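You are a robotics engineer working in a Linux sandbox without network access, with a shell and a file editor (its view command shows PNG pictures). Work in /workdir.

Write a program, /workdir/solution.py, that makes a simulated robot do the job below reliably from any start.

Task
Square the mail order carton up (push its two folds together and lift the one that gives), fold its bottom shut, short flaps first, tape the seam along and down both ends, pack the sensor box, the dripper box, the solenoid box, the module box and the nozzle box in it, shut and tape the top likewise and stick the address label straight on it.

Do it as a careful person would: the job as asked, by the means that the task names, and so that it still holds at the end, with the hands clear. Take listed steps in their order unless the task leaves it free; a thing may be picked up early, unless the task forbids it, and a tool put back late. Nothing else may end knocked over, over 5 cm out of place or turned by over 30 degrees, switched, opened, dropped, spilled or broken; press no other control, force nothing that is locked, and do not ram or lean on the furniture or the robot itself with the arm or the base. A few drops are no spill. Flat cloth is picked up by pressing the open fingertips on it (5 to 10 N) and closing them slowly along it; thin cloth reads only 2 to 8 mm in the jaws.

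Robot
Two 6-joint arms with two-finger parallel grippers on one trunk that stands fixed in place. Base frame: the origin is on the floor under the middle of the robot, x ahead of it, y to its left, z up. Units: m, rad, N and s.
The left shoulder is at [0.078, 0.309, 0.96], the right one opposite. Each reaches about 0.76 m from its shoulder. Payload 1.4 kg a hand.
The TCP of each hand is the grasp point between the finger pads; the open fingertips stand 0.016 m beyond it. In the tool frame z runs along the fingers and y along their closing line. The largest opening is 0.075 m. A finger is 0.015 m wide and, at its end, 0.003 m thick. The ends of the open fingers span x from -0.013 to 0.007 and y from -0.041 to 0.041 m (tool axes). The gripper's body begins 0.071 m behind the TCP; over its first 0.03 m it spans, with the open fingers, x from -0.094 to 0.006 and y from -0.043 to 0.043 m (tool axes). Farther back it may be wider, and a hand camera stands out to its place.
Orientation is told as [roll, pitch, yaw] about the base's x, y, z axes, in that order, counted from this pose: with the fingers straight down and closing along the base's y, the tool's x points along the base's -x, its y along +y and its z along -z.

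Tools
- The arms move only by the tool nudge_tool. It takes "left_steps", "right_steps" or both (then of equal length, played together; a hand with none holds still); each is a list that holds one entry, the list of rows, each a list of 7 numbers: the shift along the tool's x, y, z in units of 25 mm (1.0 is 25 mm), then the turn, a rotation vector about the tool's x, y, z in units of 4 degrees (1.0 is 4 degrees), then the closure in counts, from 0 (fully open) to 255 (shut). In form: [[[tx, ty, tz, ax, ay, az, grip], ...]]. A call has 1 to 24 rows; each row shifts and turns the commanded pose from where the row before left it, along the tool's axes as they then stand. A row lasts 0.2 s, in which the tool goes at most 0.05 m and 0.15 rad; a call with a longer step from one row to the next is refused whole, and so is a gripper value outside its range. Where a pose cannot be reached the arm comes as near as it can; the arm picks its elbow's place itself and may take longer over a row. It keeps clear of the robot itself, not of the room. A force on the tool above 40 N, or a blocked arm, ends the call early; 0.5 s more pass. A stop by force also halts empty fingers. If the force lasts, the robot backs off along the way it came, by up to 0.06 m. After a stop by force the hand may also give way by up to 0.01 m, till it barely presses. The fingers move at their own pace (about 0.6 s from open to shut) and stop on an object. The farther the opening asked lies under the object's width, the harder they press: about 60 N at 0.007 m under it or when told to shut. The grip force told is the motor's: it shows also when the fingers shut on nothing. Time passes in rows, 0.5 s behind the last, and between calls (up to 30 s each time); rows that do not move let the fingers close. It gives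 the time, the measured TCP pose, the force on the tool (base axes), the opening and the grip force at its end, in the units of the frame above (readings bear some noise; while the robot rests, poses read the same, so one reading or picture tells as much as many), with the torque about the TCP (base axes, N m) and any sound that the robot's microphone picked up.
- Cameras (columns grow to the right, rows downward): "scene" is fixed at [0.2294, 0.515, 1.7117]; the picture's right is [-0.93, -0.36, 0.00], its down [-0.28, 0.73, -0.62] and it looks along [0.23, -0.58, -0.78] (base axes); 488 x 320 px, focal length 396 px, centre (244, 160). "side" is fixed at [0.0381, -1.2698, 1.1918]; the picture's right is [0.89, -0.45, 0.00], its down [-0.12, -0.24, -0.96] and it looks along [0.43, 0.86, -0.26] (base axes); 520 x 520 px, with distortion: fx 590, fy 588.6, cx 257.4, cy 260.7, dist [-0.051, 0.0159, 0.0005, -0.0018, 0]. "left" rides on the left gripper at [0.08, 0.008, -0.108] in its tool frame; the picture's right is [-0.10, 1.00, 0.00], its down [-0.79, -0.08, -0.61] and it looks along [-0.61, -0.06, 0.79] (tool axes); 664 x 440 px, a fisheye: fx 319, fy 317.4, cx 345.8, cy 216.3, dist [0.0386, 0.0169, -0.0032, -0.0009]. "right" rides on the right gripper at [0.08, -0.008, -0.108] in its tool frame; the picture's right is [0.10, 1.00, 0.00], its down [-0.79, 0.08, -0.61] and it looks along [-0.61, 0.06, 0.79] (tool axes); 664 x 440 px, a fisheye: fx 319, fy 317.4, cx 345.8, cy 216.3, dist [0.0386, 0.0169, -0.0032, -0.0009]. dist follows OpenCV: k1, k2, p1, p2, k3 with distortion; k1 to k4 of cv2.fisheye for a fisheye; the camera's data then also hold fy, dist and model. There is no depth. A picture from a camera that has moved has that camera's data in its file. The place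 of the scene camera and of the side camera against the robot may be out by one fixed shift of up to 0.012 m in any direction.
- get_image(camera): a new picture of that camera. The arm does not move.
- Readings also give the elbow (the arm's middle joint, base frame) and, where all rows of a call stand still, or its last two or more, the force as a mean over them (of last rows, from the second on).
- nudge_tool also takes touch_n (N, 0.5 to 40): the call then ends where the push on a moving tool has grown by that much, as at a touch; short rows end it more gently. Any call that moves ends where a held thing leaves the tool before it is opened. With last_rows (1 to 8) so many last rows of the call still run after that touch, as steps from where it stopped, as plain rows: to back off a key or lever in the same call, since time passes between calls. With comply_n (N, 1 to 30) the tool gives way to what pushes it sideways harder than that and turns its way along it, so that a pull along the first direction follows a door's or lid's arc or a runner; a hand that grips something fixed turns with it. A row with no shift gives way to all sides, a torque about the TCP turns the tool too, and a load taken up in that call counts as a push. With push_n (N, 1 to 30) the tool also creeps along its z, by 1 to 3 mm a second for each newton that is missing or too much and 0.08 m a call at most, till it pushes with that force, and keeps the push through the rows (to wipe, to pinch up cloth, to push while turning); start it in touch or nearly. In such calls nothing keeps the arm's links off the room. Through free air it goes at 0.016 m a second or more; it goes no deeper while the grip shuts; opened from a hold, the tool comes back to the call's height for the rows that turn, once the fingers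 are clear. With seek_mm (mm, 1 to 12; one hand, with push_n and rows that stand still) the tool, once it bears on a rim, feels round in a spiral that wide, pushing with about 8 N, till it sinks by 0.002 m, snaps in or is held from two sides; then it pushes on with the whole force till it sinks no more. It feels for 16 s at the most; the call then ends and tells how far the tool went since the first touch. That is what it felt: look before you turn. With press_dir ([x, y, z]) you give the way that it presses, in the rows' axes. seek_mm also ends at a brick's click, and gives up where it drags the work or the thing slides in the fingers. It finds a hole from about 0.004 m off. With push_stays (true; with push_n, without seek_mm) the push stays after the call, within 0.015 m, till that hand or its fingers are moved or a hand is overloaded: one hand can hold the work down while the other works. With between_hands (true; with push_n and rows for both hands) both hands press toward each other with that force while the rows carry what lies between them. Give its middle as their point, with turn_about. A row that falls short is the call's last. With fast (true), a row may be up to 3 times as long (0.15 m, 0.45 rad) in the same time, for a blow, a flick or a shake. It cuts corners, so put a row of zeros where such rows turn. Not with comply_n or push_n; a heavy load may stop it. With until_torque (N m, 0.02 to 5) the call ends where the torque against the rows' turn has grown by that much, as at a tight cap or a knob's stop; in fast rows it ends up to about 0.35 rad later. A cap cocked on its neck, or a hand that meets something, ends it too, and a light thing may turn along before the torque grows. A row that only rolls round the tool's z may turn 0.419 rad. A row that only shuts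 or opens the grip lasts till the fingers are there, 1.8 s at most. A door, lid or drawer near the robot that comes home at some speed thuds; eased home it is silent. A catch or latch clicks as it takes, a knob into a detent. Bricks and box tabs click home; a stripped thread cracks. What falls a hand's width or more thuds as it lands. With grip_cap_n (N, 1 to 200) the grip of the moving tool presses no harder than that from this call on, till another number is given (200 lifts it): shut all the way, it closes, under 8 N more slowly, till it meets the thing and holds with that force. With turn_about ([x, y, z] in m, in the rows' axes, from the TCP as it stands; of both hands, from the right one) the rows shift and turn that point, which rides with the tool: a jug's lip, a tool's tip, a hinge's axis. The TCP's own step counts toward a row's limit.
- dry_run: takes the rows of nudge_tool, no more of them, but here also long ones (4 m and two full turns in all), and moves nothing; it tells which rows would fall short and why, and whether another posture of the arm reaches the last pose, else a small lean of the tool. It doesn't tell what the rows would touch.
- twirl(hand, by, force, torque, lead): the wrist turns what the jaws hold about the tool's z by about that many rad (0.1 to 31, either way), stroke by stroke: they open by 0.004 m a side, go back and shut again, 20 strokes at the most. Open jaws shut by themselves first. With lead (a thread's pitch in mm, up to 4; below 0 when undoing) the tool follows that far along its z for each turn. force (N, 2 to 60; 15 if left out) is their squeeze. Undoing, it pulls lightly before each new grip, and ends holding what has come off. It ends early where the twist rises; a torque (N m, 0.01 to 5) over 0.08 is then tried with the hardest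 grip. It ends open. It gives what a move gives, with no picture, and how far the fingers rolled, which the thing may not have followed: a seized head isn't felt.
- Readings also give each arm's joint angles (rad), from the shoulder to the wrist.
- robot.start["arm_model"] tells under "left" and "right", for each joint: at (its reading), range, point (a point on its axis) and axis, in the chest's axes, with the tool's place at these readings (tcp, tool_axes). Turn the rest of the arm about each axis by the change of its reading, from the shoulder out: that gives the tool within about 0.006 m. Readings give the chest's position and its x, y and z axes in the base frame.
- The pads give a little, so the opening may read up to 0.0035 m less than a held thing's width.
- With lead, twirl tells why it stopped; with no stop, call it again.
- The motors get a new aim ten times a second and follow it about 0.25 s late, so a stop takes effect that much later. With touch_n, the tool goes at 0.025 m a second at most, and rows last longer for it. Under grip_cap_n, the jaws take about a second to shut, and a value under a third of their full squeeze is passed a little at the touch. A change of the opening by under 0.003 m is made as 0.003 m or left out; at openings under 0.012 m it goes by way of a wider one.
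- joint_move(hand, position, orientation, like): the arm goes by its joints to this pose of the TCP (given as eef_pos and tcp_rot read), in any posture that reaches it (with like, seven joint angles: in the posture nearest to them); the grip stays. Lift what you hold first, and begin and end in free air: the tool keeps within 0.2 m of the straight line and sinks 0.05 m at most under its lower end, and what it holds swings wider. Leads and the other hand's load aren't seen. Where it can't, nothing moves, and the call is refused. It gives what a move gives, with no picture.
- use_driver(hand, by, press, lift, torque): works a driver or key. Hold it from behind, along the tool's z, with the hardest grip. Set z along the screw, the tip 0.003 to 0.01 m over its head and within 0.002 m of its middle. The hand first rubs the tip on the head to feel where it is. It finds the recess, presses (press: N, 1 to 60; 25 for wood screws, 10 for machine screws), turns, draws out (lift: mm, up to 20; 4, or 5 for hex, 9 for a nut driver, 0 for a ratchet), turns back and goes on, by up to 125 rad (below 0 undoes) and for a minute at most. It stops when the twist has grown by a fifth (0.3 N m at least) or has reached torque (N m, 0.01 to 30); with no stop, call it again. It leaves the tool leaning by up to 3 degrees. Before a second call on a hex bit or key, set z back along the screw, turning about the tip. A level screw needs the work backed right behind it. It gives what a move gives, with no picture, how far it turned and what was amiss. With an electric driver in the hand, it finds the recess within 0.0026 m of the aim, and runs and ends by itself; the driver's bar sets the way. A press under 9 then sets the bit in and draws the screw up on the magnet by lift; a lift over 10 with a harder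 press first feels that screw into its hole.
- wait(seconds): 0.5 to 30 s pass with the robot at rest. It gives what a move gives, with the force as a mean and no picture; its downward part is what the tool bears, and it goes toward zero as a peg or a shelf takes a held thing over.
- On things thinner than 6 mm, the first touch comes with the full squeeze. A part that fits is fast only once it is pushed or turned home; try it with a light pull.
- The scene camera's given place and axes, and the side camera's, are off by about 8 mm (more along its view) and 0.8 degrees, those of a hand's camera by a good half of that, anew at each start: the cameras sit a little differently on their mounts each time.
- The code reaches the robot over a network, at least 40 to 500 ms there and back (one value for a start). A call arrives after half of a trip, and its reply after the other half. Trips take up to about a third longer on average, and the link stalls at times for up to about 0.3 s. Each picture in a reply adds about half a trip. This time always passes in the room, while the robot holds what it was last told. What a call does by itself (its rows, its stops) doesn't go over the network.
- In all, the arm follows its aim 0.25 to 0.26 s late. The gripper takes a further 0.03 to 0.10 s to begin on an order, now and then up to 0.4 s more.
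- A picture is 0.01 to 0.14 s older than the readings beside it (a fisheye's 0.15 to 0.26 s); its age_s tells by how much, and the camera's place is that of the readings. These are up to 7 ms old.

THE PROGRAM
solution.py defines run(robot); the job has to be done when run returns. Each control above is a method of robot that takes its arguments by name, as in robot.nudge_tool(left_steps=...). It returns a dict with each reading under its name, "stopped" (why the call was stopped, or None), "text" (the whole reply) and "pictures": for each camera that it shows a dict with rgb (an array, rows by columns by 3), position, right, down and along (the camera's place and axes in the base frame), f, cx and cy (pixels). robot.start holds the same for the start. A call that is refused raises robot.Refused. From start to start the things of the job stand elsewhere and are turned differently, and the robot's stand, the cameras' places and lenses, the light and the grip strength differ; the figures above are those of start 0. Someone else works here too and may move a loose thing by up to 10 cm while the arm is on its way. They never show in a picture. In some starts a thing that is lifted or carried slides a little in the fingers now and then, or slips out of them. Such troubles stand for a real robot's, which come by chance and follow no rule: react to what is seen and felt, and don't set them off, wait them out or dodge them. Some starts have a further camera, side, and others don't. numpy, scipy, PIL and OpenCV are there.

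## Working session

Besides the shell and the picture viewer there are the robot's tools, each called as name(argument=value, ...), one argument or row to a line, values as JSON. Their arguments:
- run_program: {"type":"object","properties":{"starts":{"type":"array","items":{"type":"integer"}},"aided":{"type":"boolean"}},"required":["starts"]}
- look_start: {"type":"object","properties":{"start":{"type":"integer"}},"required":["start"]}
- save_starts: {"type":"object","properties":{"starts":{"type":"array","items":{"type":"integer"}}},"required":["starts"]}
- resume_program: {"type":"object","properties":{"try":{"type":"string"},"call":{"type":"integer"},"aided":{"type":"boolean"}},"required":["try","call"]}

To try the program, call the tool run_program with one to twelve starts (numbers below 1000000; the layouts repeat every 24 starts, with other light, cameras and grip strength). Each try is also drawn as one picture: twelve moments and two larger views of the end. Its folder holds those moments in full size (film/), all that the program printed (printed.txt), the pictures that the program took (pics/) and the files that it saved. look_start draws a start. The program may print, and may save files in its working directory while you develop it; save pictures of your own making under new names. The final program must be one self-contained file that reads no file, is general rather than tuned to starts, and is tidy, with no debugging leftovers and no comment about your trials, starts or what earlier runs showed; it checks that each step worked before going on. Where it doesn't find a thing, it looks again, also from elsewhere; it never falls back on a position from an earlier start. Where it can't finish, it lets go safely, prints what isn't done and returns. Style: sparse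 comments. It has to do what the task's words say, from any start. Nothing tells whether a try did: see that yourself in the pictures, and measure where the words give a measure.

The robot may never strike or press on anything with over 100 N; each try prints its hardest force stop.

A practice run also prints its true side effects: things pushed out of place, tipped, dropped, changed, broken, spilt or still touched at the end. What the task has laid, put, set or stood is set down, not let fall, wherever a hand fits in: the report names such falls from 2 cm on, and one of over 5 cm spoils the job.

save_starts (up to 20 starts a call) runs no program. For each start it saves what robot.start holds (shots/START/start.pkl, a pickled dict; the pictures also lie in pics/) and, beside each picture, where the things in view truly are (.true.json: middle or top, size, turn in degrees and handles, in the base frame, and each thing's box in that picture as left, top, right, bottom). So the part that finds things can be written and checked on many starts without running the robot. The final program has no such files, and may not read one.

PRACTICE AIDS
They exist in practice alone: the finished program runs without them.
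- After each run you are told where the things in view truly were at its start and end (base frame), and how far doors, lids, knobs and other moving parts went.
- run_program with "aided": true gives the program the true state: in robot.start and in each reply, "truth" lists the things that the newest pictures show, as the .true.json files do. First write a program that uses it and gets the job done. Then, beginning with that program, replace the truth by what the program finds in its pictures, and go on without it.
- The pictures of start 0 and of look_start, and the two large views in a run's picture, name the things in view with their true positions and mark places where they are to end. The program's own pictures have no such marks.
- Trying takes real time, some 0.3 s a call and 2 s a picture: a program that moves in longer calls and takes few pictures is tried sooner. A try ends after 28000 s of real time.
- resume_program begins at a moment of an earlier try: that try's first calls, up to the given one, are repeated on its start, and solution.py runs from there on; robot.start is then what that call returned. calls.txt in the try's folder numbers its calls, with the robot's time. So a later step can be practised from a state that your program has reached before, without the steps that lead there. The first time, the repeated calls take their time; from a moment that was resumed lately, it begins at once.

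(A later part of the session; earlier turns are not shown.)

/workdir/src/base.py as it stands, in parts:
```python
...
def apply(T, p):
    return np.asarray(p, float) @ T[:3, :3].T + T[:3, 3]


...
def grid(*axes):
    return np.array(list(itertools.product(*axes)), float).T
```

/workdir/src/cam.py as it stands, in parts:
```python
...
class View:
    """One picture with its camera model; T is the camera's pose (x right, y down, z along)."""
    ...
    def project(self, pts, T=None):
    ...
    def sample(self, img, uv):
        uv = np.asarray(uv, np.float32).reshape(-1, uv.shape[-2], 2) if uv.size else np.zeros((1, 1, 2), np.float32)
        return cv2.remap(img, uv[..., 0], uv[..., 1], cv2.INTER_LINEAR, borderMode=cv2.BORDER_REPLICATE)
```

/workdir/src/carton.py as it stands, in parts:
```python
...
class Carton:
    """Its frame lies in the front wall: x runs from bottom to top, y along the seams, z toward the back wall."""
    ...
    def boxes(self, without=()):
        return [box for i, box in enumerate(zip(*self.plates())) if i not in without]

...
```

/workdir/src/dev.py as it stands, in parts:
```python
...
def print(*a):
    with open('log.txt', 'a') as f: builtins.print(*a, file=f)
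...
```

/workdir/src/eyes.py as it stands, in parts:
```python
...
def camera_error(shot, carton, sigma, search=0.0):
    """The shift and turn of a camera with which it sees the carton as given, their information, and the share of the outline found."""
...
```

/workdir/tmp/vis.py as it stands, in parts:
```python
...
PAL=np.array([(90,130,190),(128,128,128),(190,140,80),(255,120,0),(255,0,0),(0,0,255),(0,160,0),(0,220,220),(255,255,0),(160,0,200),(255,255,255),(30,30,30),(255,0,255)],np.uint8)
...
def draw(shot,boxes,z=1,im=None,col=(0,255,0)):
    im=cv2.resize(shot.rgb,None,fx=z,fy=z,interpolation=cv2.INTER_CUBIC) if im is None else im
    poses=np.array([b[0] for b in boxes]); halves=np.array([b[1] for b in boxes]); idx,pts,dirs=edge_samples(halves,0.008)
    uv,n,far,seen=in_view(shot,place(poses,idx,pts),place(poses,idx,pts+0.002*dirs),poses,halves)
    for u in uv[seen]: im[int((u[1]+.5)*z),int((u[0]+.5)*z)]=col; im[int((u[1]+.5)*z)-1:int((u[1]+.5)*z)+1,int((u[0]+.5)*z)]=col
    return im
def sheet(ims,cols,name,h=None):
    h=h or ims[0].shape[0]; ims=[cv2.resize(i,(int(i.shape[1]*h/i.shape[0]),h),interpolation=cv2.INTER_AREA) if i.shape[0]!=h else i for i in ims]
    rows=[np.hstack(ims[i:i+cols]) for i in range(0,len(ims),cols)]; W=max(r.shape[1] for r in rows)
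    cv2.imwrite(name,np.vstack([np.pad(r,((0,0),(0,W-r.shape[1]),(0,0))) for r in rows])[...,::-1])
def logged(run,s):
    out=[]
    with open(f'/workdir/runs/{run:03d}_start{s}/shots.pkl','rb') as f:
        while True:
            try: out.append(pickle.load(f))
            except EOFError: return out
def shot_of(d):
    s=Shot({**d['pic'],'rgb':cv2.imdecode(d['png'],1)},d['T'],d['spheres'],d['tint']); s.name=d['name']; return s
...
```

```bash
cd /workdir; cat src/eyes.py src/aid.py src/dev.py; cat exp24.py mk.sh lg.sh
```

```text
# ---------------------------------------------------------------- looking
FINGERTIPS = np.array([[0.0055, -0.0398, TIP], [0.0055, 0.0398, TIP]])
ABOVE_FINGERS = rx(-0.27)
CALIBRATION_VIEWS = 13
# the parts of the table that are searched first, as middle and reach
AREAS = {"board": ((0.85, -0.2), (0.2, 0.3)), "feeder": ((0.66, 0.08), (0.2, 0.3)), "gun": ((0.52, -0.6), (0.22, 0.25)),
         **dict.fromkeys(BOXES, ((0.56, 0.05), (0.3, 0.45)))}
# the room that things take up which aren't plain boxes
BULK = {"gun": [(pose([0.04, 0.007, 0]), np.array([0.052, 0.052, 0.029])), (pose([-0.09, -0.017, 0]), np.array([0.064, 0.012, 0.017])),
                (pose([0.125, -0.038, 0]), np.array([0.03, 0.025, 0.027]))],
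        "feeder": [(pose([0.015, 0, -0.0375]), np.array([0.072, 0.06, 0.0375]))],
        "board": [(BOARD[0] @ pose([0, 0, -0.025]), BOARD[1] + [0.005, 0.005, 0.028]), (pose([0.17, -0.5, 0]), np.array([0.15, 0.3, 0.11]))]}


def unsmall(T):
    return np.concatenate([T[..., :3, 3], logr(T[..., :3, :3])], -1)


def find_flat(shots):
    """The flat carton, as cameras show it that may be off by centimetres, and the share of its outline found."""
    carton = Carton(pose((TABLE + CARD / 2) * EZ))
    poses, halves = carton.plates()
    axes = [*area((0.47, -0.15), (0.21, 0.3), 0.03), around(0, 0.8, 0.13)]
    T = planar(scan(shots, face_points(poses, halves, 200), ON_CARD, planar, axes)[0][0])
    x, _, share = fit(shots, lambda x: T @ planar(x) @ pose(x[3] * EZ) @ poses, halves, (0.03, 0.03, 0.1, 0.02), CARD_COLOURS, (0.03, 0.015, 0.008))
    return carton.but(T=T @ planar(x) @ carton.T), share


def camera_error(shot, carton, sigma, search=0.0):
    """The shift and turn of a camera with which it sees the carton as given, their information, and the share of the outline found."""
    poses, halves = carton.plates()
    x, T = np.zeros(6), shot.T
    if search:
        points = face_points(poses, halves, 200)
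        x[3:] = scan([shot], points, ON_CARD, lambda X: T @ pose(np.zeros(3), Rot.from_rotvec(-X).as_matrix()) @ inv(T),
                     [around(0, search, 0.05)] * 3)[0][0]
    return fit([shot], lambda x: T @ inv(T @ small(x)) @ poses, halves, sigma, CARD_COLOURS, (0.025, 0.012, 0.006, 0.003), x)


def find_fingertips(shots, view):
    """The pixels of the open fingertips, which stay dark in all of a hand's pictures."""
    light = np.percentile([shot.tone[..., 2] for shot in shots], 75, axis=0)
    tips = []
    for column, row in view.astype(int):
        window = light[row - 35:row + 35, column - 30:column + 30]
        dark = window < (np.percentile(window, 5) + np.median(window[:10])) / 2
        parts = cv2.connectedComponents(dark.astype(np.uint8))[1]
        rows, columns = np.nonzero(parts == 1 + np.argmax(np.bincount(parts.ravel(), minlength=2)[1:]))
        if not len(rows):
            raise Failed("a hand's camera doesn't show its fingers")
        tips.append([column - 30 + columns[rows <= rows.min() + 2].mean(), row - 35 + rows.min()])
    return np.array(tips)


class Eyes(Robot):
    """Keeps track of what is where on the table."""

    def __init__(self, link):
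        super().__init__(link)
        self.tints, self.scene_error = {}, np.eye(4)
        self.scene = View(link.start["pictures"]["scene"]).T[:3, 3]
        self.carton, self.calibrated, self.things, self.packed = None, False, {}, {}
        self.edge, self.rims = 0.25, (-1.0, 0.6)
        self.unknown = [(pose([0.7, -0.1, TABLE]), np.array([0.45, 0.9, 0.11])), (pose([0.9, -0.1, TABLE]), np.array([0.21, 0.9, 0.36]))]

    def fixed(self, without=()):
        """Boxes that stand for all on the table but the carton."""
        boxes = [(pose([self.edge + 0.5, -0.1, TABLE - 0.03]), np.array([0.5, 1.0, 0.03]))] * ("table" not in without)
        for name, (T, half) in self.things.items():
            if name not in (*without, *self.packed, self.left.holds, self.right.holds):
                boxes += [(T @ P, size) for P, size in BULK.get(name, [(np.eye(4), half)])]
        return boxes + self.unknown

    def everything(self, without=()):
        return self.fixed(without) + (self.carton.boxes() if self.carton else [])

    def reach(self, arm, T, gap=None, without=(), hold=1):
        return self.go(arm, T, self.everything(without), gap, hold=hold)

    def hides(self, arm, q, target, size):
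        """How far the arm reaches into the scene camera's view of a thing of this size."""
        centres, radii = arm.body(q)
        far = norm(target - self.scene)
        beside = (norm(np.cross(centres - target, (self.scene - target) / far)) - radii) * far / norm(centres - self.scene)
        return np.maximum(size - beside.min(-1), 0)

    def park(self, arm):
        headings = arm.side * np.arange(35, 96, 10) * D2R
        options = tip_pose(arm.base + 0.27 * rz(headings)[..., 0], aimed(headings, 0.15))
        hidden = self.hides(arm, arm.solve(options)[0], np.array([0.46, -0.14, TABLE]), 0.28)
        T = options[np.argmin(hidden + 0.03 * np.abs(headings))]
        if apart(T, arm.goal)[0] > 0.01:
            self.reach(arm, T)

    def shoot(self, *cameras):
        spheres = [np.concatenate(column) for column in zip(*(arm.body(arm.q) for arm in self.arms))]
        shots = []
        for camera in cameras:
            reply = self.link.get_image(camera=getattr(camera, "hand", camera))
            (name, pic), = reply["pictures"].items()
            T = camera.T @ camera.mount if name in SIDE else View(pic).T @ self.scene_error
            shots.append(Shot(pic, T, spheres, self.tints.get(name)))
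            self.tints[name] = shots[-1].tint
            shots[-1].name = name; record(self, shots[-1], pic, spheres, reply)  #dev
        return shots

    def viewpoints(self, arm, target, distances, heights, rolls):
        """Tool poses at which the hand's camera has the target in the clear part of its picture."""
        heading, height, far, roll = grid(np.arange(-120, 121, 15) * D2R, np.array(heights) * D2R, distances, np.array(rolls) * D2R)
        A = aimed(arm.heading(target) + heading, math.pi / 2 - height, roll) @ rz(math.pi / 2)
        return pose(target - far[:, None] * A[..., 2], A @ ABOVE_FINGERS) @ inv(arm.mount), np.abs(roll)

    def view_from(self, arm, target, distance, other_view=False):
        """Takes a hand to where its camera sees the target well and the arm doesn't hide it from the scene camera."""
        options, rolled = self.viewpoints(arm, target, distance * np.array([0.85, 1, 1.2, 1.45]), (35, 45, 55, 65, 75), (-40, -20, 0, 20, 40))
        q, margin = arm.solve(options)
        options, q, rolled = (part[margin > 0.08] for part in (options, q, rolled))
        if not len(options):
            return False
        eye = (options @ arm.mount)[:, :3, 3] - target
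        cost = (0.25 * np.abs(q - arm.q).max(-1) + 0.4 * rolled + 2 * np.abs(np.log(norm(eye) / distance)) + 2 * np.abs(unit(eye)[:, 2] - 0.8)
                + 6 * self.hides(arm, q, target, 0.45 * distance) - 0.8 * arm.side * unit(eye)[:, 1])
        if other_view:
            cost += 1.2 * unit(eye) @ self.rng.normal(size=3)
        some = np.argsort(cost)[:250]
        room = self.clearance(arm, q[some], self.everything())
        if room.max() < 0.02:
            return False
        self.reach(arm, options[some[np.argmin(cost[some] + 100 * np.maximum(0.04 - room, 0))]], hold=2)
        return True

    def look(self, target, distance, arms=None, other_view=False):
        """Pictures of a place from the free hands and from the scene camera."""
        target = np.array(target, float)
        arms = sorted((arm for arm in arms or self.arms if not arm.holds), key=lambda arm: norm(arm.tip - target))
        return self.shoot(*[arm for arm in arms if self.view_from(arm, target, distance, other_view)], "scene")

    def calibration_poses(self, arm):
        """Postures, as unlike as can be, from which a hand sees the flat carton."""
        options = self.viewpoints(arm, self.carton.middle[:3, 3], (0.3, 0.36, 0.43, 0.52), (40, 50, 60, 70, 82), range(-120, 121, 30))[0]
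        q, margin = arm.solve(options)
        options, q = options[margin > 0.12], q[margin > 0.12]
        free = self.clearance(arm, q, self.everything()) > 0.035
        options, q = options[free], q[free]
        chosen = [norm(q - arm.q).argmin()]
        while len(chosen) < CALIBRATION_VIEWS:
            chosen.append(norm((q[:, None] - q[chosen]) * [2, 1, 1, 1, 1, 0.7]).min(1).argmax())
        for k in range(1, len(chosen)):
            chosen[k:] = sorted(chosen[k:], key=lambda i: np.abs(q[i] - q[chosen[k - 1]]).max())
        return options[chosen]

    def watch_flat(self, arm):
        """What a hand's camera sees of the flat carton and of its own fingers, from many postures."""
        self.park(self.other(arm))
        shots, views = [], []
        for T in self.calibration_poses(arm):
            self.reach(arm, T, 0.075, hold=2)
            shots += self.shoot(arm)
            x, info, share = camera_error(shots[-1], self.carton, [0.03] * 3 + [0.08] * 3, 0.15)
            if share > 0.5:
                noise = np.linalg.inv(info) + np.diag([0.0004] * 3 + [0.0015] * 3) ** 2
                views.append((*arm.state(), shots[-1].T, x, np.linalg.cholesky(np.linalg.inv(noise)).T))
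        if len(views) < 8:
            raise Failed("the %s hand's camera doesn't see the flat carton" % arm.hand)
        tips = find_fingertips(shots, shots[0].project(FINGERTIPS, arm.mount))
        return [np.array(column) for column in zip(*views)], shots[0], tips

    def adjust(self, watched):
        """Fits both arms' errors and the carton's place to what the hands saw."""
        M = self.carton.middle

        def misfits(x):
            back = M @ inv(planar(x[60:])) @ inv(M)
            parts = [x[60:] / [0.03, 0.03, 0.05]]
            for arm, z, ((q, tau, play, T, error, root), shot, tips) in zip(self.arms, x[:60].reshape(2, 30), watched):
                cal = CAL_MEAN + z * CAL_SIGMA
                mount = camera_mount(arm.hand) @ small(cal[6:12])
                off = (root @ (unsmall(inv(T) @ back @ true_pose(arm.hand, cal, q, tau, play) @ mount) - error)[..., None])[..., 0]
                parts += [z, (off / (1 + (off ** 2).mean(1, keepdims=True) / 4) ** 0.25).ravel(), (shot.project(FINGERTIPS, mount) - tips).ravel()]
            return np.concatenate(parts)

        result = least_squares(misfits, np.zeros(63), max_nfev=25)
        self.last_fit = result  #dev
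        for arm, z in zip(self.arms, result.x[:60].reshape(2, 30)):
            arm.cal = CAL_MEAN + z * CAL_SIGMA
            arm.goal = arm.T
        self.carton.moved(M @ planar(result.x[60:]) @ inv(M))
        return np.sqrt(np.mean(result.fun ** 2))

    def calibrate(self):
        """Learns how the arms and the cameras truly stand, with the flat carton as the mark."""
        self.carton = None
        for arm in self.arms:
            arm.cal = CAL_MEAN.copy()
            self.sync(arm)
            self.park(arm)
        first, share = find_flat(self.shoot("scene"))
        if share < 0.7:
            first, share = surest([find_flat(self.look((0.48, -0.25, TABLE), 0.45, other_view=True)), (first, share)])
        if share < 0.3:
            raise Failed("the flat carton isn't found")
        self.carton = first.but()
        watched = [self.watch_flat(arm) for arm in self.arms]
        self.park(self.right)
        shot, = self.shoot("scene")
        if apart(find_flat([shot])[0].middle, first.middle)[0] > 0.02 or self.adjust(watched) > 2.5:
            raise Failed("the pictures of the flat carton don't agree")
        self.scene_error = small(camera_error(shot, self.carton, [0.012] * 6, 0.04)[0])
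        self.calibrated = True
        self.aid_frame()  #dev

    def survey(self):
        """Finds the table's edges and all that is on it."""
        shots = []
        for spots in (((0.55, 0.1), (0.5, -0.62)), ((0.45, 0.3), (0.68, -0.22))):
            arms = [arm for arm, spot in zip(self.arms, spots) if self.view_from(arm, np.r_[spot, TABLE], 0.4)]
            shots += self.shoot(*arms, "scene")
        self.edge = find_edge(shots, grid((0,), np.linspace(-0.75, 0.3, 40), (TABLE,)).T, EX, np.arange(0.15, 0.5, 0.01))
        line = grid(np.linspace(0.4, 0.75, 20), (0,), (TABLE,)).T
        self.rims = find_edge(shots, line, EY, np.arange(-1.3, -0.8, 0.01)), -find_edge(shots, line, -EY, np.arange(-0.8, -0.25, 0.01))
        for name in AREAS:
            self.seek(name, shots)
        self.unknown = []

    def seek(self, name, shots=()):
        """Finds a thing; while the find is doubtful, looks again from elsewhere and farther afield."""
        centre, reach = (self.things[name][0][:2, 3], 0.13) if name in self.things else AREAS[name]
        spot = centre
        for attempt in range(7):
            if attempt or not shots:
                near = [arm for arm in self.arms if norm(arm.base[:2] - spot) < 0.72]
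                shots = self.look([*spot, TABLE + 0.03], 0.3, near, attempt > 1)
            T, half, share = find_thing(shots, name, centre, reach)
            self.aid_thing(name, T, half, share)  #dev
            if share > 0.58 - 0.025 * attempt:
                self.things[name] = T, half
                return
            if attempt:
                centre, reach = AREAS[name]
            spot = T[:2, 3] if share > 0.25 and attempt % 3 < 2 else centre + self.rng.uniform(-0.7, 0.7, 2) * reach
        raise Failed("the %s isn't found" % name)

    def glance(self, arm, name):
        """Checks from close by that a thing is still where it was; gives the small move that it is off by."""
        old, size = self.things[name]
        T, half, share = find_thing(self.shoot(arm, "scene"), name, old[:2, 3], 0.12)
        if name in BOXES and T[:3, 0] @ old[:3, 0] < 0:
            T = T @ pose(np.zeros(3), rz(math.pi))
        T, half, share = self.aid_thing(name, T, half, share, old)  #dev
        if share < 0.4:
            raise Failed("the %s isn't seen from close by" % name)
        self.things[name] = T, half
        if np.any(np.array(apart(T, old)) > [0.014, 0.2]) or np.any(half != size):
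            raise Failed("the %s isn't where it was" % name)
        return T @ inv(old)

    def see_carton(self, *arms):
        """Finds the carton where it is expected; failing that, looks from elsewhere and for it in other states."""
        guess, spot = self.carton, self.carton.middle[:3, 3]
        for attempt in range(4):
            shots = self.look(spot + 0.04 * EZ * guess.stands, 0.38, arms, attempt > 0)
            carton, share = find_carton(shots, guess, 0.05, 0.28)
            carton, share = self.aid_carton(carton, share, 'see')  #dev
            if share < 0.65:
                carton, share = surest(find_carton(shots, c, 0.18, 3) for c in (guess, *guess.toppled()))
            if share > 0.65 - 0.05 * attempt:
                self.carton = carton
                return
            spot = (spot + carton.middle[:3, 3]) / 2
        raise Failed("the carton isn't found")

    def confirm(self, *arms):
        """Makes sure that the carton hasn't been moved while the hands were on their way."""
        seen, share = find_carton(self.shoot(*arms, "scene"), self.carton, 0.12, 0.42, bent=False)
        seen, share = self.aid_carton(seen, share, 'confirm')  #dev
        if share > 0.5 and np.any(np.array(apart(seen.middle, self.carton.middle)) > [0.012, 0.08]):
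            self.carton = seen
            raise Failed("the carton isn't where it was")


def truth_carton(seen, guess, G):
    c = guess.but(); got = set()
    for n, t in seen.items():
        w = n.split()
        if w[0] != 'carton' or 'now' not in t: continue
        if w[2] == 'wall': c.shear = (180 - t['now'] if w[1] == 'back' else t['now']) * D2R
        else: c.flaps[int(w[2] == 'top'), WALLS.index(w[1])] = t['now'] * D2R; got.add((int(w[2] == 'top'), WALLS.index(w[1])))
    idx, P = ([0], [seen['carton']['centre']]) if 'carton' in seen else ([], [])
    for n, t in seen.items():
        w = n.split()
        if w[0] == 'carton' and 'now' in t:
            idx.append(WALLS.index(w[1]) + {'wall': 0, 'bottom': 4, 'top': 8}[w[2]]); P.append(t['centre'])
    if len(idx) < 4: return None
    loc = c.but(T=np.eye(4)).plates()[0][idx, :3, 3]; P = np.array(P)
    R = Rot.align_vectors(P - P.mean(0), loc - loc.mean(0))[0].as_matrix()
    c.T = G @ pose(P.mean(0) - R @ loc.mean(0), R); c.got = got
    return c
def level(c):
    """the true carton, set level on its nearest face; and its tilt"""
    R = c.T[:3, :3]; k = np.argmax(np.abs(R[2])); v = R[:, k] * np.sign(R[2, k]); a = np.cross(v, EZ); tilt = math.asin(norm(a))
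    if tilt > 0.15: return c, tilt
    M = pose(c.middle[:3, 3]); d = c.but(T=M @ pose(np.zeros(3), rotv(a)) @ inv(M) @ c.T)
    low = min(P[2, 3] - np.abs(P[2, :3]) @ half for P, half in d.boxes())
    if not d.stands: low = min(P[2, 3] - np.abs(P[2, :3]) @ half for P, half in d.boxes()[:4])
    return d.but(T=pose((TABLE - low) * EZ) @ d.T), tilt
def carton_error(c, t):
    d = (c.middle - t.middle)[:3, 3] * 1e3; a = logr(c.T[:3, :3] @ t.T[:3, :3].T) / D2R
    return norm(d[:2]), norm(a), (c.shear - t.shear) / D2R, ((c.flaps - t.flaps)[t.upper] / D2R).round().astype(int)
def say(c):
    m = c.middle; k = 1 if c.stands else 0
    return '%s %.3f %.3f yaw %.0f sh %.0f fl %s %s' % (('lies', 'up%d' % c.upper)[c.stands], *m[:2, 3], wrap(math.atan2(m[1, k], m[0, k]) / D2R, 180), c.shear / D2R, *(c.flaps / D2R).round().astype(int))
NAMES = {'gun': 'red tape gun', 'feeder': 'address label', **{n: n + ' box' for n in BOXES}}
class Aided:
    """compares with the true state, and puts it in place of finds that are far off"""
    override = True
    def aid_frame(self):
        t = truth_carton(self.link.truth, self.carton, np.eye(4))
        self.G = self.carton.T @ inv(level(t)[0].T) if t else np.eye(4)
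    def aid_step(self, words):
        self.tag = words; save(self, str(self.link.n)); print('[%d %.0fs] == %s' % (self.link.n, self.link.t, words))
    def aid_carton(self, c, share, how):
        if not self.link.aided:
            print('  [%d] %s %.2f %s' % (self.link.n, how, share, say(c))); return c, share
        t = truth_carton(self.link.fresh, self.carton, self.G)
        if t is None or (how == 'see' and t.stands and len({g for g in t.got if g[0] == t.upper}) < 4):
            self.link.get_image(camera='side' if 'side' in self.link.start['pictures'] else 'scene'); t = truth_carton(self.link.fresh, self.carton, self.G)
        if t is None: print('  no truth'); return c, share
        t, tilt = level(t); e = carton_error(c, t)
        bad = e[0] > 5 or e[1] > 2.5 or abs(e[2]) > 4 or share < 0.65 or (how == 'see' and t.stands and np.abs(e[3]).max() > 8)
        print('  [%d] %s %s%s | share %.2f err %.0f mm %.1f deg sh %.0f %s%s' % (self.link.n, how, say(t), ' TILT %.0f' % (tilt / D2R) * (tilt > 0.04), share, *e, ' BAD' * bool(bad)))
        with open('finds.pkl', 'ab') as f: pickle.dump((self.link.n, how, (t.T, t.shear, t.flaps), (c.T, c.shear, c.flaps), share), f)
        return (t.but(), 1.0) if bad and self.override else (c, share)
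    def aid_thing(self, name, T, half, share, old=None):
        t = self.link.fresh.get(NAMES.get(name)) or (old is None and self.link.truth.get(NAMES.get(name)))
        if not t: print('  [%d] %s %.2f %s' % (self.link.n, name, share, T[:2, 3])); return T, half, share
        Q = self.G @ pose(t['centre'], rz((t['yaw'] + 90 * (name == 'feeder')) * D2R))
        if name in BOXES and Q[:3, 0] @ (T if old is None else old)[:3, 0] < 0: Q = Q @ pose(np.zeros(3), rz(math.pi))
        d, a = apart(T, Q); bad = d > 0.009 or a > 0.12 or share < 0.45
        print('  [%d] %s %s %s | share %.2f err %.0f mm %.0f deg%s%s' % (self.link.n, 'seek' if old is None else 'glance', name, Q[:3, 3], share, d * 1e3, a / D2R, ' BAD' * bool(bad), '' if old is None else ' moved %.0f' % (apart(Q, old)[0] * 1e3)))
        return (Q, self.things[name][1], 1.0) if bad and self.override and old is not None else (T, half, share)
    def aid_note(self, tag, *arms):
        if not self.link.aided: return
        keep, self.tag = self.tag, tag; self.shoot(*arms, 'scene'); self.tag = keep
        t = truth_carton(self.link.fresh, self.carton, self.G); out = say(t) if t and not arms else ''
        for arm in self.arms:
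            h = self.link.fresh.get(NAMES.get({'label': 'feeder'}.get(arm.holds, arm.holds)))
            if h: out += ' %s off %s' % (arm.holds, (1e3 * (apply(inv(arm.T), apply(self.G, h['centre'])) - (inv(self.grasp)[:3, 3] if arm.holds != 'label' else 0))).round())
        if tag == 'packed': out = ' '.join('%s %s' % (n[:3], (1e3 * apply(inv(self.slot(n, self.carton)), apply(self.G, h['centre']))).round()) for n in self.packed if (h := self.link.fresh.get(NAMES[n])))
        print('  [%d] %s %s' % (self.link.n, tag, out))
    def aid_tape(self):
        if not self.link.aided: return
        keep, self.tag = self.tag, 'tape ends'; S = self.seam_frame()
        for arm in self.arms:
            target = apply(S, [arm.side * 0.125, 0, -0.02]); options = self.viewpoints(arm, target, (0.18, 0.24, 0.3), (20, 30, 40, 50, 60), range(-90, 91, 30))[0]
            out = unit((options @ arm.mount)[:, :3, 3] - target) @ S[:3, 0] * arm.side
            try: self.reach(arm, options[self.choose(arm, options[:, None], self.everything(), cost=-2 * out)], hold=2)
            except Failed: pass
        self.shoot(*self.arms, 'scene'); self.tag = keep


import pickle, os, time
np.set_printoptions(precision=3, suppress=True, linewidth=200)
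import builtins
def print(*a):
    with open('log.txt', 'a') as f: builtins.print(*a, file=f)
class Link:
    def __init__(self, robot, n=0):
        self.robot, self.n, self.start, self.Refused = robot, n, robot.start, robot.Refused
        self.truth, self.fresh, self.t = {}, {}, 0; self.aided = 'truth' in robot.start
        self.note(robot.start)
    def note(self, r):
        for t in r.get('truth', []) or []:
            self.truth[t['name'].replace('mail order ', '')] = self.fresh[t['name'].replace('mail order ', '')] = t
    def __getattr__(self, name):
        def call(**kw):
            r = getattr(self.robot, name)(**kw)
            self.n += 1; self.last = r; self.t = r.get('time_s', self.t)
            if name == 'get_image': self.note(r)
            else: self.fresh = {}
            for line in r['text'].split('\n'):
                if 'heard' in line or 'sound' in line: print('      [%d] %s' % (self.n, line))
            return r
        return call

def save(b, name):
    d = {k: v for k, v in b.__dict__.items() if k not in ('link', 'last_fit')}
    pickle.dump((b.link.n, pack(d), b.link.truth), open('ck_%s.pkl' % name, 'wb'))
def pack(d):
    import io
    class P(pickle.Pickler):
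        def reducer_override(self, o):
            if type(o).__name__ in ('Arm', 'Carton', 'View'): return (dict, ([('_cls', type(o).__name__)] + list(o.__dict__.items()),))
            return NotImplemented
    f = io.BytesIO(); P(f).dump(d); return f.getvalue()
def unpack(o, memo):
    if isinstance(o, dict) and '_cls' in o:
        if id(o) not in memo:
            x = memo[id(o)] = object.__new__(globals()[o['_cls']]); x.__dict__.update({k: unpack(v, memo) for k, v in o.items() if k != '_cls'})
        return memo[id(o)]
    if isinstance(o, dict): return {k: unpack(v, memo) for k, v in o.items()}
    if isinstance(o, (list, tuple)): return type(o)(unpack(v, memo) for v in o)
    return o
def load(robot, run, start, name):
    n, d, truth = pickle.load(open('/workdir/runs/%03d_start%d/ck_%s.pkl' % (run, start, name), 'rb'))
    b = Job.__new__(Job); b.__dict__.update(unpack(pickle.loads(d), {}))
    b.link = Link(robot, n); b.link.truth = {**truth, **b.link.truth}
    return b
def guarded(b):
    import traceback
    try: b.work()
    except Exception: print(traceback.format_exc())
    print('END t %.0f cpu %.0f taped %d packed %d gun %d label %d' % (b.link.t, time.process_time(), b.taped, len(b.packed), b.gun_home, b.labelled))
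def pics(b,tag,cams=('side',)):
    for c in cams:
        r=b.link.get_image(camera=c); cv2.imwrite('%s_%s.png'%(tag,c),r['pictures'][c]['rgb'][...,::-1])
def errs(b):
    for a in b.arms:
        if a.hand[0] in getattr(b, 'shown', 'lr'): print('     ', a.hand[0], 'err mm', ((a.T - a.goal)[:3, 3] * 1e3).round(0), 'deg', (logr(a.T[:3, :3] @ a.goal[:3, :3].T) / D2R).round(0), 'F', a.force, 'gap', a.gap)
def felt(a):
    pts, axes, T = chain(a.hand, a.q)
    J = np.cross(axes, apply(T, a.point) - pts)
    tau = STIFF * (a.q_cmd - a.leads[a.way, np.arange(6)] - a.q) - (weight_torques(a.hand, a.q, a.load) - weight_torques(a.hand, a.q)) * -1
    w = np.array([1, .5, .6, 3, 4, 4.])
    return np.linalg.lstsq(J * w[:, None], tau * w, rcond=None)[0]
def peek(b,arm,target,eye_dir,dist,tag):
    """points the hand's camera at a target from a direction"""
    d=unit(eye_dir); roll,j1,j2=grid(np.arange(-180,180,15)*D2R,(-0.3,0,0.3),(-0.5,-0.25,0))
    up=np.array([-d[1],d[0],0.]); C=pose(np.array(target)+d*dist,frame(-d,x=up)@rz(roll)@ry(j1)@rx(j2))
    T=C@inv(arm.mount); k=b.choose(arm,T[:,None],b.everything(),cost=abs(j1)+abs(j2))
    b.reach(arm,T[k]); r=b.link.get_image(camera=arm.hand); cv2.imwrite(tag+'.png',r['pictures'][arm.hand]['rgb'][...,::-1])

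def record(b,shot,pic,spheres,reply):
    p={k:v for k,v in pic.items() if k!='rgb'}; c=b.carton
    d=dict(n=b.link.n,t=b.link.t,name=shot.name,pic=p,png=cv2.imencode('.png',pic['rgb'])[1],T=shot.T,spheres=spheres,tint=shot.tint,truth=reply.get('truth'),
           tag=getattr(b,'tag',''),carton=c and (c.T,c.shear,c.flaps.copy()),states={a.hand:a.state() for a in b.arms},goals={a.hand:a.goal for a in b.arms},tools={a.hand:a.T for a in b.arms},things=dict(b.things),holds=[a.holds for a in b.arms],grasp=getattr(b,'grasp',None),gaps=[a.gap for a in b.arms])
    with open('shots.pkl','ab') as f: pickle.dump(d,f)

def aim_of(arm, reply):
    pts, axes, T = chain(arm.hand, arm.q)
    tau = (np.cross(axes, T[:3, 3] - pts) * reply[arm.hand + '_contact_force']).sum(-1) + axes @ reply[arm.hand + '_moment']
    return arm.q - tau / STIFF
def resume(robot, options):
    """loads the checkpoint whose joint readings fit"""
    def off(o):
        b = load(robot, *o); return sum(norm(a.q - joints_of(a.hand, robot.start[a.hand + '_joint angles'])) for a in b.arms)
    return load(robot, *min(options, key=off))

def run(robot):
    guarded(Job(Link(robot)))
#!/bin/bash
cd /workdir; cat src/base.py src/kin.py src/cam.py src/carton.py src/see.py src/arm.py src/eyes.py src/aid.py src/job.py src/dev.py $1 > solution.py; python3 -c "import solution"
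#!/bin/bash
# lg.sh run start from to : condensed log
grep -v "roll \|heard\| seek \|^ramp\|^wall\|^hold\|^took\|   to \[" /workdir/runs/$1_start$2/log.txt | awk -v a=${3:-0} -v b=${4:-99999} '{if (match($0,/\[[0-9]+( [0-9]+s)?\]/)) {n=substr($0,RSTART+1)+0; if (index($0,"[")<=8) cur=n} if (cur>=a && cur<=b) print}' | sed 's/ fl \[0 0 0 0\] \[0 0 0 0\]//; s/ \[0 0 0 0\]$//; s/ share//; s/  */ /g; s/99999[0-9]*//g; s/00000[0-9]*//g' | cut -c1-170
```

```bash
cd /workdir; cat tmp/vis.py; echo ---11; ./lg.sh 063 11 0 70 | head -20; echo ---0; ./lg.sh 063 0 0 400 | head -70
```

```text
import sys; sys.path.insert(0,'/workdir/tmp')
from col import *
PAL=np.array([(90,130,190),(128,128,128),(190,140,80),(255,120,0),(255,0,0),(0,0,255),(0,160,0),(0,220,220),(255,255,0),(160,0,200),(255,255,255),(30,30,30),(255,0,255)],np.uint8)
def start_shots(s,cams=('scene','side','left','right')):
    st=pickle.load(open(f'shots/{s}/start.pkl','rb')); arms=[Arm(h) for h in SIDE]
    for a in arms: a.read(st)
    B=[a.body(a.q) for a in arms]; sph=(np.vstack([b[0] for b in B]),np.concatenate([b[1] for b in B]))
    return {c:Shot(st['pictures'][c],View(st['pictures'][c]).T,sph) for c in cams}
def draw(shot,boxes,z=1,im=None,col=(0,255,0)):
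    im=cv2.resize(shot.rgb,None,fx=z,fy=z,interpolation=cv2.INTER_CUBIC) if im is None else im
    poses=np.array([b[0] for b in boxes]); halves=np.array([b[1] for b in boxes]); idx,pts,dirs=edge_samples(halves,0.008)
    uv,n,far,seen=in_view(shot,place(poses,idx,pts),place(poses,idx,pts+0.002*dirs),poses,halves)
    for u in uv[seen]: im[int((u[1]+.5)*z),int((u[0]+.5)*z)]=col; im[int((u[1]+.5)*z)-1:int((u[1]+.5)*z)+1,int((u[0]+.5)*z)]=col
    return im
def sheet(ims,cols,name,h=None):
    h=h or ims[0].shape[0]; ims=[cv2.resize(i,(int(i.shape[1]*h/i.shape[0]),h),interpolation=cv2.INTER_AREA) if i.shape[0]!=h else i for i in ims]
    rows=[np.hstack(ims[i:i+cols]) for i in range(0,len(ims),cols)]; W=max(r.shape[1] for r in rows)
    cv2.imwrite(name,np.vstack([np.pad(r,((0,0),(0,W-r.shape[1]),(0,0))) for r in rows])[...,::-1])
def logged(run,s):
    out=[]
    with open(f'/workdir/runs/{run:03d}_start{s}/shots.pkl','rb') as f:
        while True:
            try: out.append(pickle.load(f))
            except EOFError: return out
def shot_of(d):
    s=Shot({**d['pic'],'rgb':cv2.imdecode(d['png'],1)},d['T'],d['spheres'],d['tint']); s.name=d['name']; return s
def ck(run,s,name):
    n,d,truth=pickle.load(open(f'/workdir/runs/{run:03d}_start{s}/ck_{name}.pkl','rb')); b=Job.__new__(Job); b.__dict__.update(unpack(pickle.loads(d),{})); return b
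def yaw_of(T): return math.atan2(T[1,0],T[0,0])/D2R
---11
[0 0s] == find the flat carton
Couldn't find the flat carton: the right hand's camera doesn't see the flat carton
[60 130s] == look things over
[60 130s] == find the flat carton
Couldn't find the flat carton: the right hand's camera doesn't see the flat carton
---0
[0 0s] == find the flat carton
[63 109s] == find the things on the table
 [73] board 0.76 [ 0.859 -0.323]
[73 124s] == turn the tape gun round
move gun [ 0.44 -0.66] 20. tilt 40.0 askew [0. 0. 0.] 2.0 1.320853426523778
 [77] glance gun [ 0.558 -0.616 0.769] | 0.74 err 1 mm 1 deg moved 0
gun gap 0.0219
 [84] gun held gun off [-4. -0. -0.]
[94 151s] == make room
restage solenoid left 1.0 [-22. -0.]
 [97] glance solenoid [0.659 0.163 0.76 ] | 0.84 err 6 mm 2 deg moved 2
stopped: stopped in row 4 (left hand): the held thing left the tool; the commanded pose is now the measured one [] [('left', array([-0.18, 1.11, -0.68, -1.13, 0.02, -0.58
Couldn't make room: a move was stopped
[101 162s] == look things over
 [105] see lies 0.523 -0.281 yaw 0 sh 2 | 0.98 err 1 mm 0.0 deg sh 0
[120 170s] == set the solenoid box down
 [123] carry solenoid off [ 115. -158. 54.]
[134 190s] == turn the tape gun round
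move gun [ 0.44 -0.66] 20. tilt 29. askew [ 0. 0. 24.] 0.8881474729448973 1.320853426523778
 [141] glance gun [ 0.438 -0.657 0.769] | 0.61 err 180 mm 180 deg BAD moved 184
Couldn't turn the tape gun round: the gun isn't where it was
[141 204s] == look things over
 [147] see lies 0.523 -0.281 yaw 0 sh 2 | 0.76 err 1 mm 0.1 deg sh -0
[170 230s] == make room
restage solenoid left 0.67 [0. 0.]
 [173] glance solenoid [0.656 0.155 0.76 ] | 0.45 err 5 mm 26 deg BAD moved 3
 [183] carry solenoid off [-2. -2. 2.]
restage dripper left 1.0 [0. 0.]
 [193] glance dripper [0.399 0.033 0.757] | 0.90 err 3 mm 1 deg moved 5
 [200] carry dripper off [11. -2. 10.]
restage nozzle right 1.0 [0. 0.]
 [211] glance nozzle [ 0.611 -0.018 0.755] | 0.39 err 19 mm 89 deg BAD moved 4
 [220] carry nozzle off [ 3. -1. 3.]
restage sensor right 0.23 [0. 0.]
 [231] glance sensor [ 0.717 -0.097 0.76 ] | 0.47 err 6 mm 11 deg BAD moved 5
stopped: None ['right hand out of reach, approached as far as the arm can: row 13 (row 13: the arm would meet the other arm; short by 0.006 m and 0.0 rad)'] [('right', ar
Couldn't make room: a move was stopped
[236 328s] == look things over
 [242] see lies 0.523 -0.281 yaw 0 sh 2 | 0.73 err 4 mm 0.1 deg sh -0
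[257 341s] == set the sensor box down
Couldn't set the sensor box down: the right arm finds no free way
[257 341s] == look things over
 [260] see lies 0.523 -0.281 yaw 0 sh 2 | 0.96 err 3 mm 0.0 deg sh -0
[275 350s] == set the sensor box down
Couldn't set the sensor box down: the right arm finds no free way
[275 350s] == look things over
 [278] see lies 0.523 -0.281 yaw 0 sh 2 | 0.93 err 4 mm 0.1 deg sh -0
[293 361s] == set the sensor box down
Couldn't set the sensor box down: the right arm finds no free way
[293 361s] == look things over
 [296] see lies 0.523 -0.281 yaw 0 sh 2 | 0.96 err 3 mm 0.1 deg sh -0
[311 371s] == set the sensor box down
Couldn't set the sensor box down: the right arm finds no free way
[311 371s] == look things over
 [314] see lies 0.523 -0.281 yaw 0 sh 2 | 0.62 err 4 mm 0.3 deg sh -0 [0 0 0 0] BAD
[329 381s] == set the sensor box down
Couldn't set the sensor box down: the right arm finds no free way
[329 381s] == look things over
 [332] see lies 0.523 -0.281 yaw 0 sh 2 | 0.96 err 0 mm 0.2 deg sh -0
[347 391s] == set the sensor box down
Couldn't set the sensor box down: the right arm finds no free way
[347 391s] == look things over
 [350] see lies 0.523 -0.281 yaw 0 sh 2 | 0.76 err 3 mm 0.2 deg sh -0
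Gave up trying to set the sensor box down
END t 411 cpu 59 taped 0 packed 0 gun 0 label 0
```

```bash
cd /workdir; cat > tmp/a1.py <<'E'
import sys; sys.path.insert(0,'/workdir/tmp')
from vis import *
from builtins import print
L=logged(63,11)
R=[d for d in L if d['name']=='right'][:13]
ims=[]
for d in R[:8]:
    s=shot_of(d); c=Carton(*d['carton'])
    x,info,share=camera_error(s,c,[0.03]*3+[0.08]*3,0.15)
    print(d['n'],d['tint'].round(2),round(share,2),x.round(3))
    ims+= [draw(s,c.boxes()),PAL[s.kind]]
sheet(ims[:8],4,'tmp/o.png',220)
E
python3 tmp/a1.py; cat runs/063_start*/log.txt | grep " seek \| glance " | awk '{n[$2" "$3]++; if ($0 ~ /BAD/) b[$2" "$3]++} END {for (k in n) print k, n[k], b[k]+0}' | sort
```

```text
36 [-0.1   0.08  5.27] 0.0 [0. 0. 0. 0. 0. 0.]
38 [-0.1   0.08  5.27] 0.04 [ 0.025 -0.029  0.013  0.053  0.07   0.06 ]
40 [-0.11  0.11  4.29] 0.26 [-0.006 -0.024  0.003  0.019 -0.006 -0.035]
42 [-0.11  0.11  4.29] 0.68 [ 0.027 -0.01   0.002  0.047 -0.104  0.04 ]
44 [-0.11  0.08  5.14] 0.0 [-0.001 -0.     0.    -0.    -0.003 -0.002]
46 [-0.11  0.08  5.14] 0.0 [ 0.002 -0.001 -0.001  0.002  0.005 -0.001]
48 [-0.11  0.08  5.14] 0.0 [-0.001 -0.001  0.     0.001 -0.001 -0.006]
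50 [-0.1   0.07  5.19] 0.0 [0. 0. 0. 0. 0. 0.]
glance dripper 10 1
glance gun 25 3
glance module 7 1
glance nozzle 9 1
glance sensor 7 3
glance solenoid 8 1
seek dripper 59 12
seek feeder 12 0
seek gun 146 63
seek module 35 3
seek nozzle 45 5
seek sensor 443 408
seek solenoid 50 11
```

View /workdir/tmp/o.png

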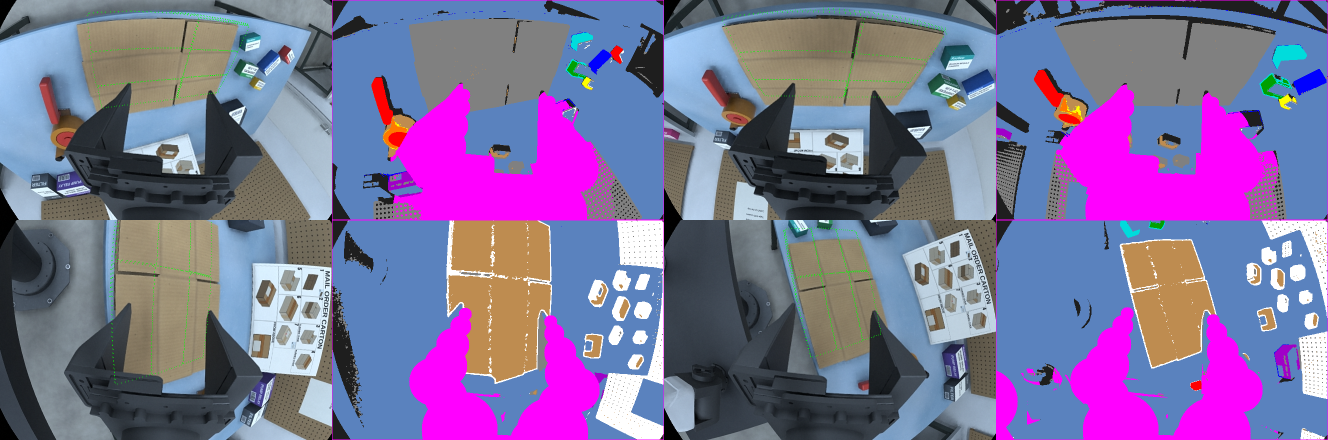

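```bash
cd /workdir; cat tmp/col.py | head -30; cat > tmp/a2.py <<'E'
import sys; sys.path.insert(0,'/workdir/tmp')
from vis import *
from builtins import print
def tone_of(rgb):
    logs=np.log(cv2.GaussianBlur(rgb.astype(np.float32),(0,0),0.7)+8)
    return logs@np.array([[1,0,1/3],[-1,-1,1/3],[0,1,1/3]],np.float32)
for s in range(12):
    L=logged(63,s); out=[]
    for cam in ('scene','left','right'):
        D=[d for d in L if d['name']==cam and d['carton'] is not None and d['carton'][1]<0.1][:14]
        tt=[];cc=[]
        for d in D:
            v=View({**d['pic'],'rgb':cv2.imdecode(d['png'],1)}); v.T=d['T']; t=tone_of(v.rgb); c=Carton(*d['carton'])
            for pts,acc in ((apply(c.middle,grid(np.linspace(-.1,.1,8),np.linspace(-.17,.17,12),(0,)).T),cc),(apply(c.middle,grid(np.linspace(-.1,.15,12),(-.26,-.25,-.24,.24,.25,.26),(0,)).T),tt)):
                uv=v.project(pts); uv=uv[np.all((uv>0)&(uv<v.size-1),1)]
                if len(uv)>3: x=v.sample(t,uv)[0]; acc.append(x[x[:,2]>4.1])
        tt=np.median(np.vstack(tt),0); cc=np.median(np.vstack(cc),0)
        est=np.array([d['tint'] for d in L if d['name']==cam])
        out.append('%s %s c%s e%s..%s'%(cam[0],tt.round(2),(cc-tt).round(2),(est-tt).min(0).round(2),(est-tt).max(0).round(2)))
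    print(s,' | '.join(out).replace('  ',' ').replace('0.','.'))
E
python3 tmp/a2.py
```

```text
import pickle,json,sys
sys.path.insert(0,'/workdir')
from solution import *
def truth(s):
    T={}
    for cam in ('scene','side','left','right'):
        for t in json.load(open(f'shots/{s}/pics/000_{cam}.true.json'))['things']: T[t['name'].replace('mail order ','')]=t
    return T
def true_carton(T):
    if 'carton' in T: c=T['carton']; return pose([*c['centre'][:2],TABLE+CARD/2],rz((c['yaw']+90)*D2R))
    t=T.get('carton front bottom flap'); a=t['axis']; R=rz(math.atan2(a[1],a[0])-math.pi/2)
    return pose([*(np.array(t['pivot'])+HIGH_LONG*R[:,0])[:2],TABLE+CARD/2],R)
def chroma(rgb):
    L=np.log(rgb.astype(np.float32)+8); return np.stack([L[...,0]-L[...,1],L[...,2]-L[...,1],L.mean(-1)],-1)
if __name__=='__main__':
  D={}
  for s in range(24):
    st=pickle.load(open(f'shots/{s}/start.pkl','rb')); T=truth(s); row=[]
    for cam in ('scene','side','right','left'):
        v=View(st['pictures'][cam]); C=chroma(cv2.GaussianBlur(v.rgb,(0,0),0.7))
        P=true_carton(T)
        a=v.sample(C,v.project(apply(P,grid(np.linspace(-.1,.1,15),np.linspace(-.25,.1,15),(0,)).T)))
        b=v.sample(C,v.project(grid(np.linspace(.4,.8,25),np.linspace(-.7,.3,50),(.74,)).T))
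        a=a[a[:,0]-a[:,1]>0.2]; b=b[b[:,0]-b[:,1]<-0.1]
        tb=np.median(b,0); D.setdefault('table',[]).append(tb)
        if len(a)>20: D.setdefault('carton',[]).append(np.median(a,0)-tb)
        for t in json.load(open(f'shots/{s}/pics/000_{cam}.true.json'))['things']:
            if 'box' in t and (t['name'].endswith('box') or 'label' in t['name']):
                l,tp,r,bt=t['box']; c=(C[max(tp,0):bt,max(l,0):r]-tb).reshape(-1,3)
                sat=norm(c[:,:2]-[0.12,-0.09])
0 s [-.13 .1  5.03] c[ .32 -.4 -.2 ] e[-.02 .  -.07]..[-.01 .01 .03] | l [ .11 -.22 4.9 ] c[ .06 -.07 -.04] e[-.28 .32 -.12]..[-.24 .34 .24] | r [-.12 .09 4.93] c[ .31 -.41 -.09] e[-.02 -.01 -.12]..[.01 .01 .23]
1 s [-.13 .05 5. ] c[ .34 -.41 -.16] e[-.01 -.  -.07]..[.  .01 .02] | l [ .17 -.12 4.82] c[ .09 -.27 -.06] e[-.26 .14 -.07]..[-.22 .16 .3 ] | r [-.09 .03 4.87] c[ .33 -.41 -.13] e[-.02 -.01 -.12]..[.01 .01 .21]
2 s [-.07 .08 5. ] c[ .33 -.4 -.21] e[-.01 .  -.08]..[.  .01 . ] | l [-.12 .1  4.91] c[ .31 -.4 -.05] e[-.03 -.  -.01]..[.01 .02 .26] | r [-.1  .1  4.97] c[ .33 -.41 -.04] e[-.01 -.01 .01]..[.02 .01 .25]
3 s [-.1  .09 4.97] c[ .32 -.4 -.18] e[-.01 .  -.06]..[-.  .01 .03] | l [ .03 -.03 4.95] c[ .18 -.3 -.04] e[-.15 .1 -.12]..[-.12 .12 .3 ] | r [-.09 .07 4.99] c[ .32 -.41 -.12] e[-.02 -.01 -.16]..[.02 .01 .18]
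4 s [-.14 .09 4.9 ] c[ .32 -.4 -.05] e[-.01 .  .11]..[-.  .01 .15] | l [-.07 .07 4.92] c[ .3 -.4  .04] e[-.02 -.  .09]..[.01 .01 .35] | r [-.09 .09 4.85] c[ .3 -.4 .1] e[-.01 -.  .12]..[.01 .01 .41]
5 s [-.12 .1  5.04] c[ .31 -.4 -.16] e[-.01 -.  .01]..[.01 .  .08] | l [ .03 -.  5.02] c[ .17 -.29 -.03] e[-.16 .11 -.08]..[-.13 .13 .31] | r [-.12 .12 5.14] c[ .31 -.41 -.19] e[-.02 -.01 -.28]..[.01 .01 .14]
6 s [-.05 .04 4.92] c[ .34 -.4 -.21] e[-.  .  -.09]..[.  .01 .01] | l [-.09 .07 4.99] c[ .31 -.41 -.05] e[-.02 -.  -.11]..[.01 .02 .22] | r [-.12 .08 4.99] c[ .34 -.41 -.1 ] e[-.01 -.01 -.14]..[.04 .01 .21]
7 s [-.13 .12 4.91] c[ .33 -.41 -.2 ] e[-.01 .  -.12]..[-.  .01 . ] | l [-.15 .13 5.02] c[ .32 -.4 -.01] e[-.03 -.02 .03]..[.03 .  .39] | r [-.15 .13 5.02] c[ .32 -.4 -.08] e[-.03 -.01 .03]..[.  .01 .21]
8 s [-.09 .05 4.88] c[ .35 -.41 -.2 ] e[-.  .  -.12]..[.01 .01 .03] | l [-.11 .06 5. ] c[ .3 -.4 -.12] e[-.05 -.  -.14]..[-.01 .02 .18] | r [-.05 .03 4.96] c[ .31 -.41 -.13] e[-.04 -.  -.12]..[.01 .02 .23]
9 s [-.09 .07 4.91] c[ .33 -.41 -.16] e[-.02 .01 -.08]..[-.01 .01 .01] | l [-.09 .06 5.15] c[ .3 -.41 -.17] e[-.03 -.  -.27]..[.01 .01 .11] | r [-.08 .07 5.05] c[ .3 -.41 -.13] e[-.03 -.  -.05]..[-.  .01 .1 ]
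10 s [-.08 .05 5.11] c[ .33 -.41 -.19] e[-.01 -.  -.07]..[.  .  .04] | l [-.05 .04 5.36] c[ .31 -.41 -.15] e[-.03 -.01 -.24]..[.  .02 .15] | r [-.06 .05 5.09] c[ .31 -.41 -.17] e[-.03 -.  -.22]..[.01 .02 .12]Traceback (most recent call last):
  File "/workdir/tmp/a2.py", line 17, in <module>
    tt=np.median(np.vstack(tt),0); cc=np.median(np.vstack(cc),0)
                 ~~~~~~~~~^^^^
    return _nx.concatenate(arrs, 0, dtype=dtype, casting=casting)
           ~~~~~~~~~~~~~~~^^^^^^^^^^^^^^^^^^^^^^^^^^^^^^^^^^^^^^^
ValueError: need at least one array to concatenate
```

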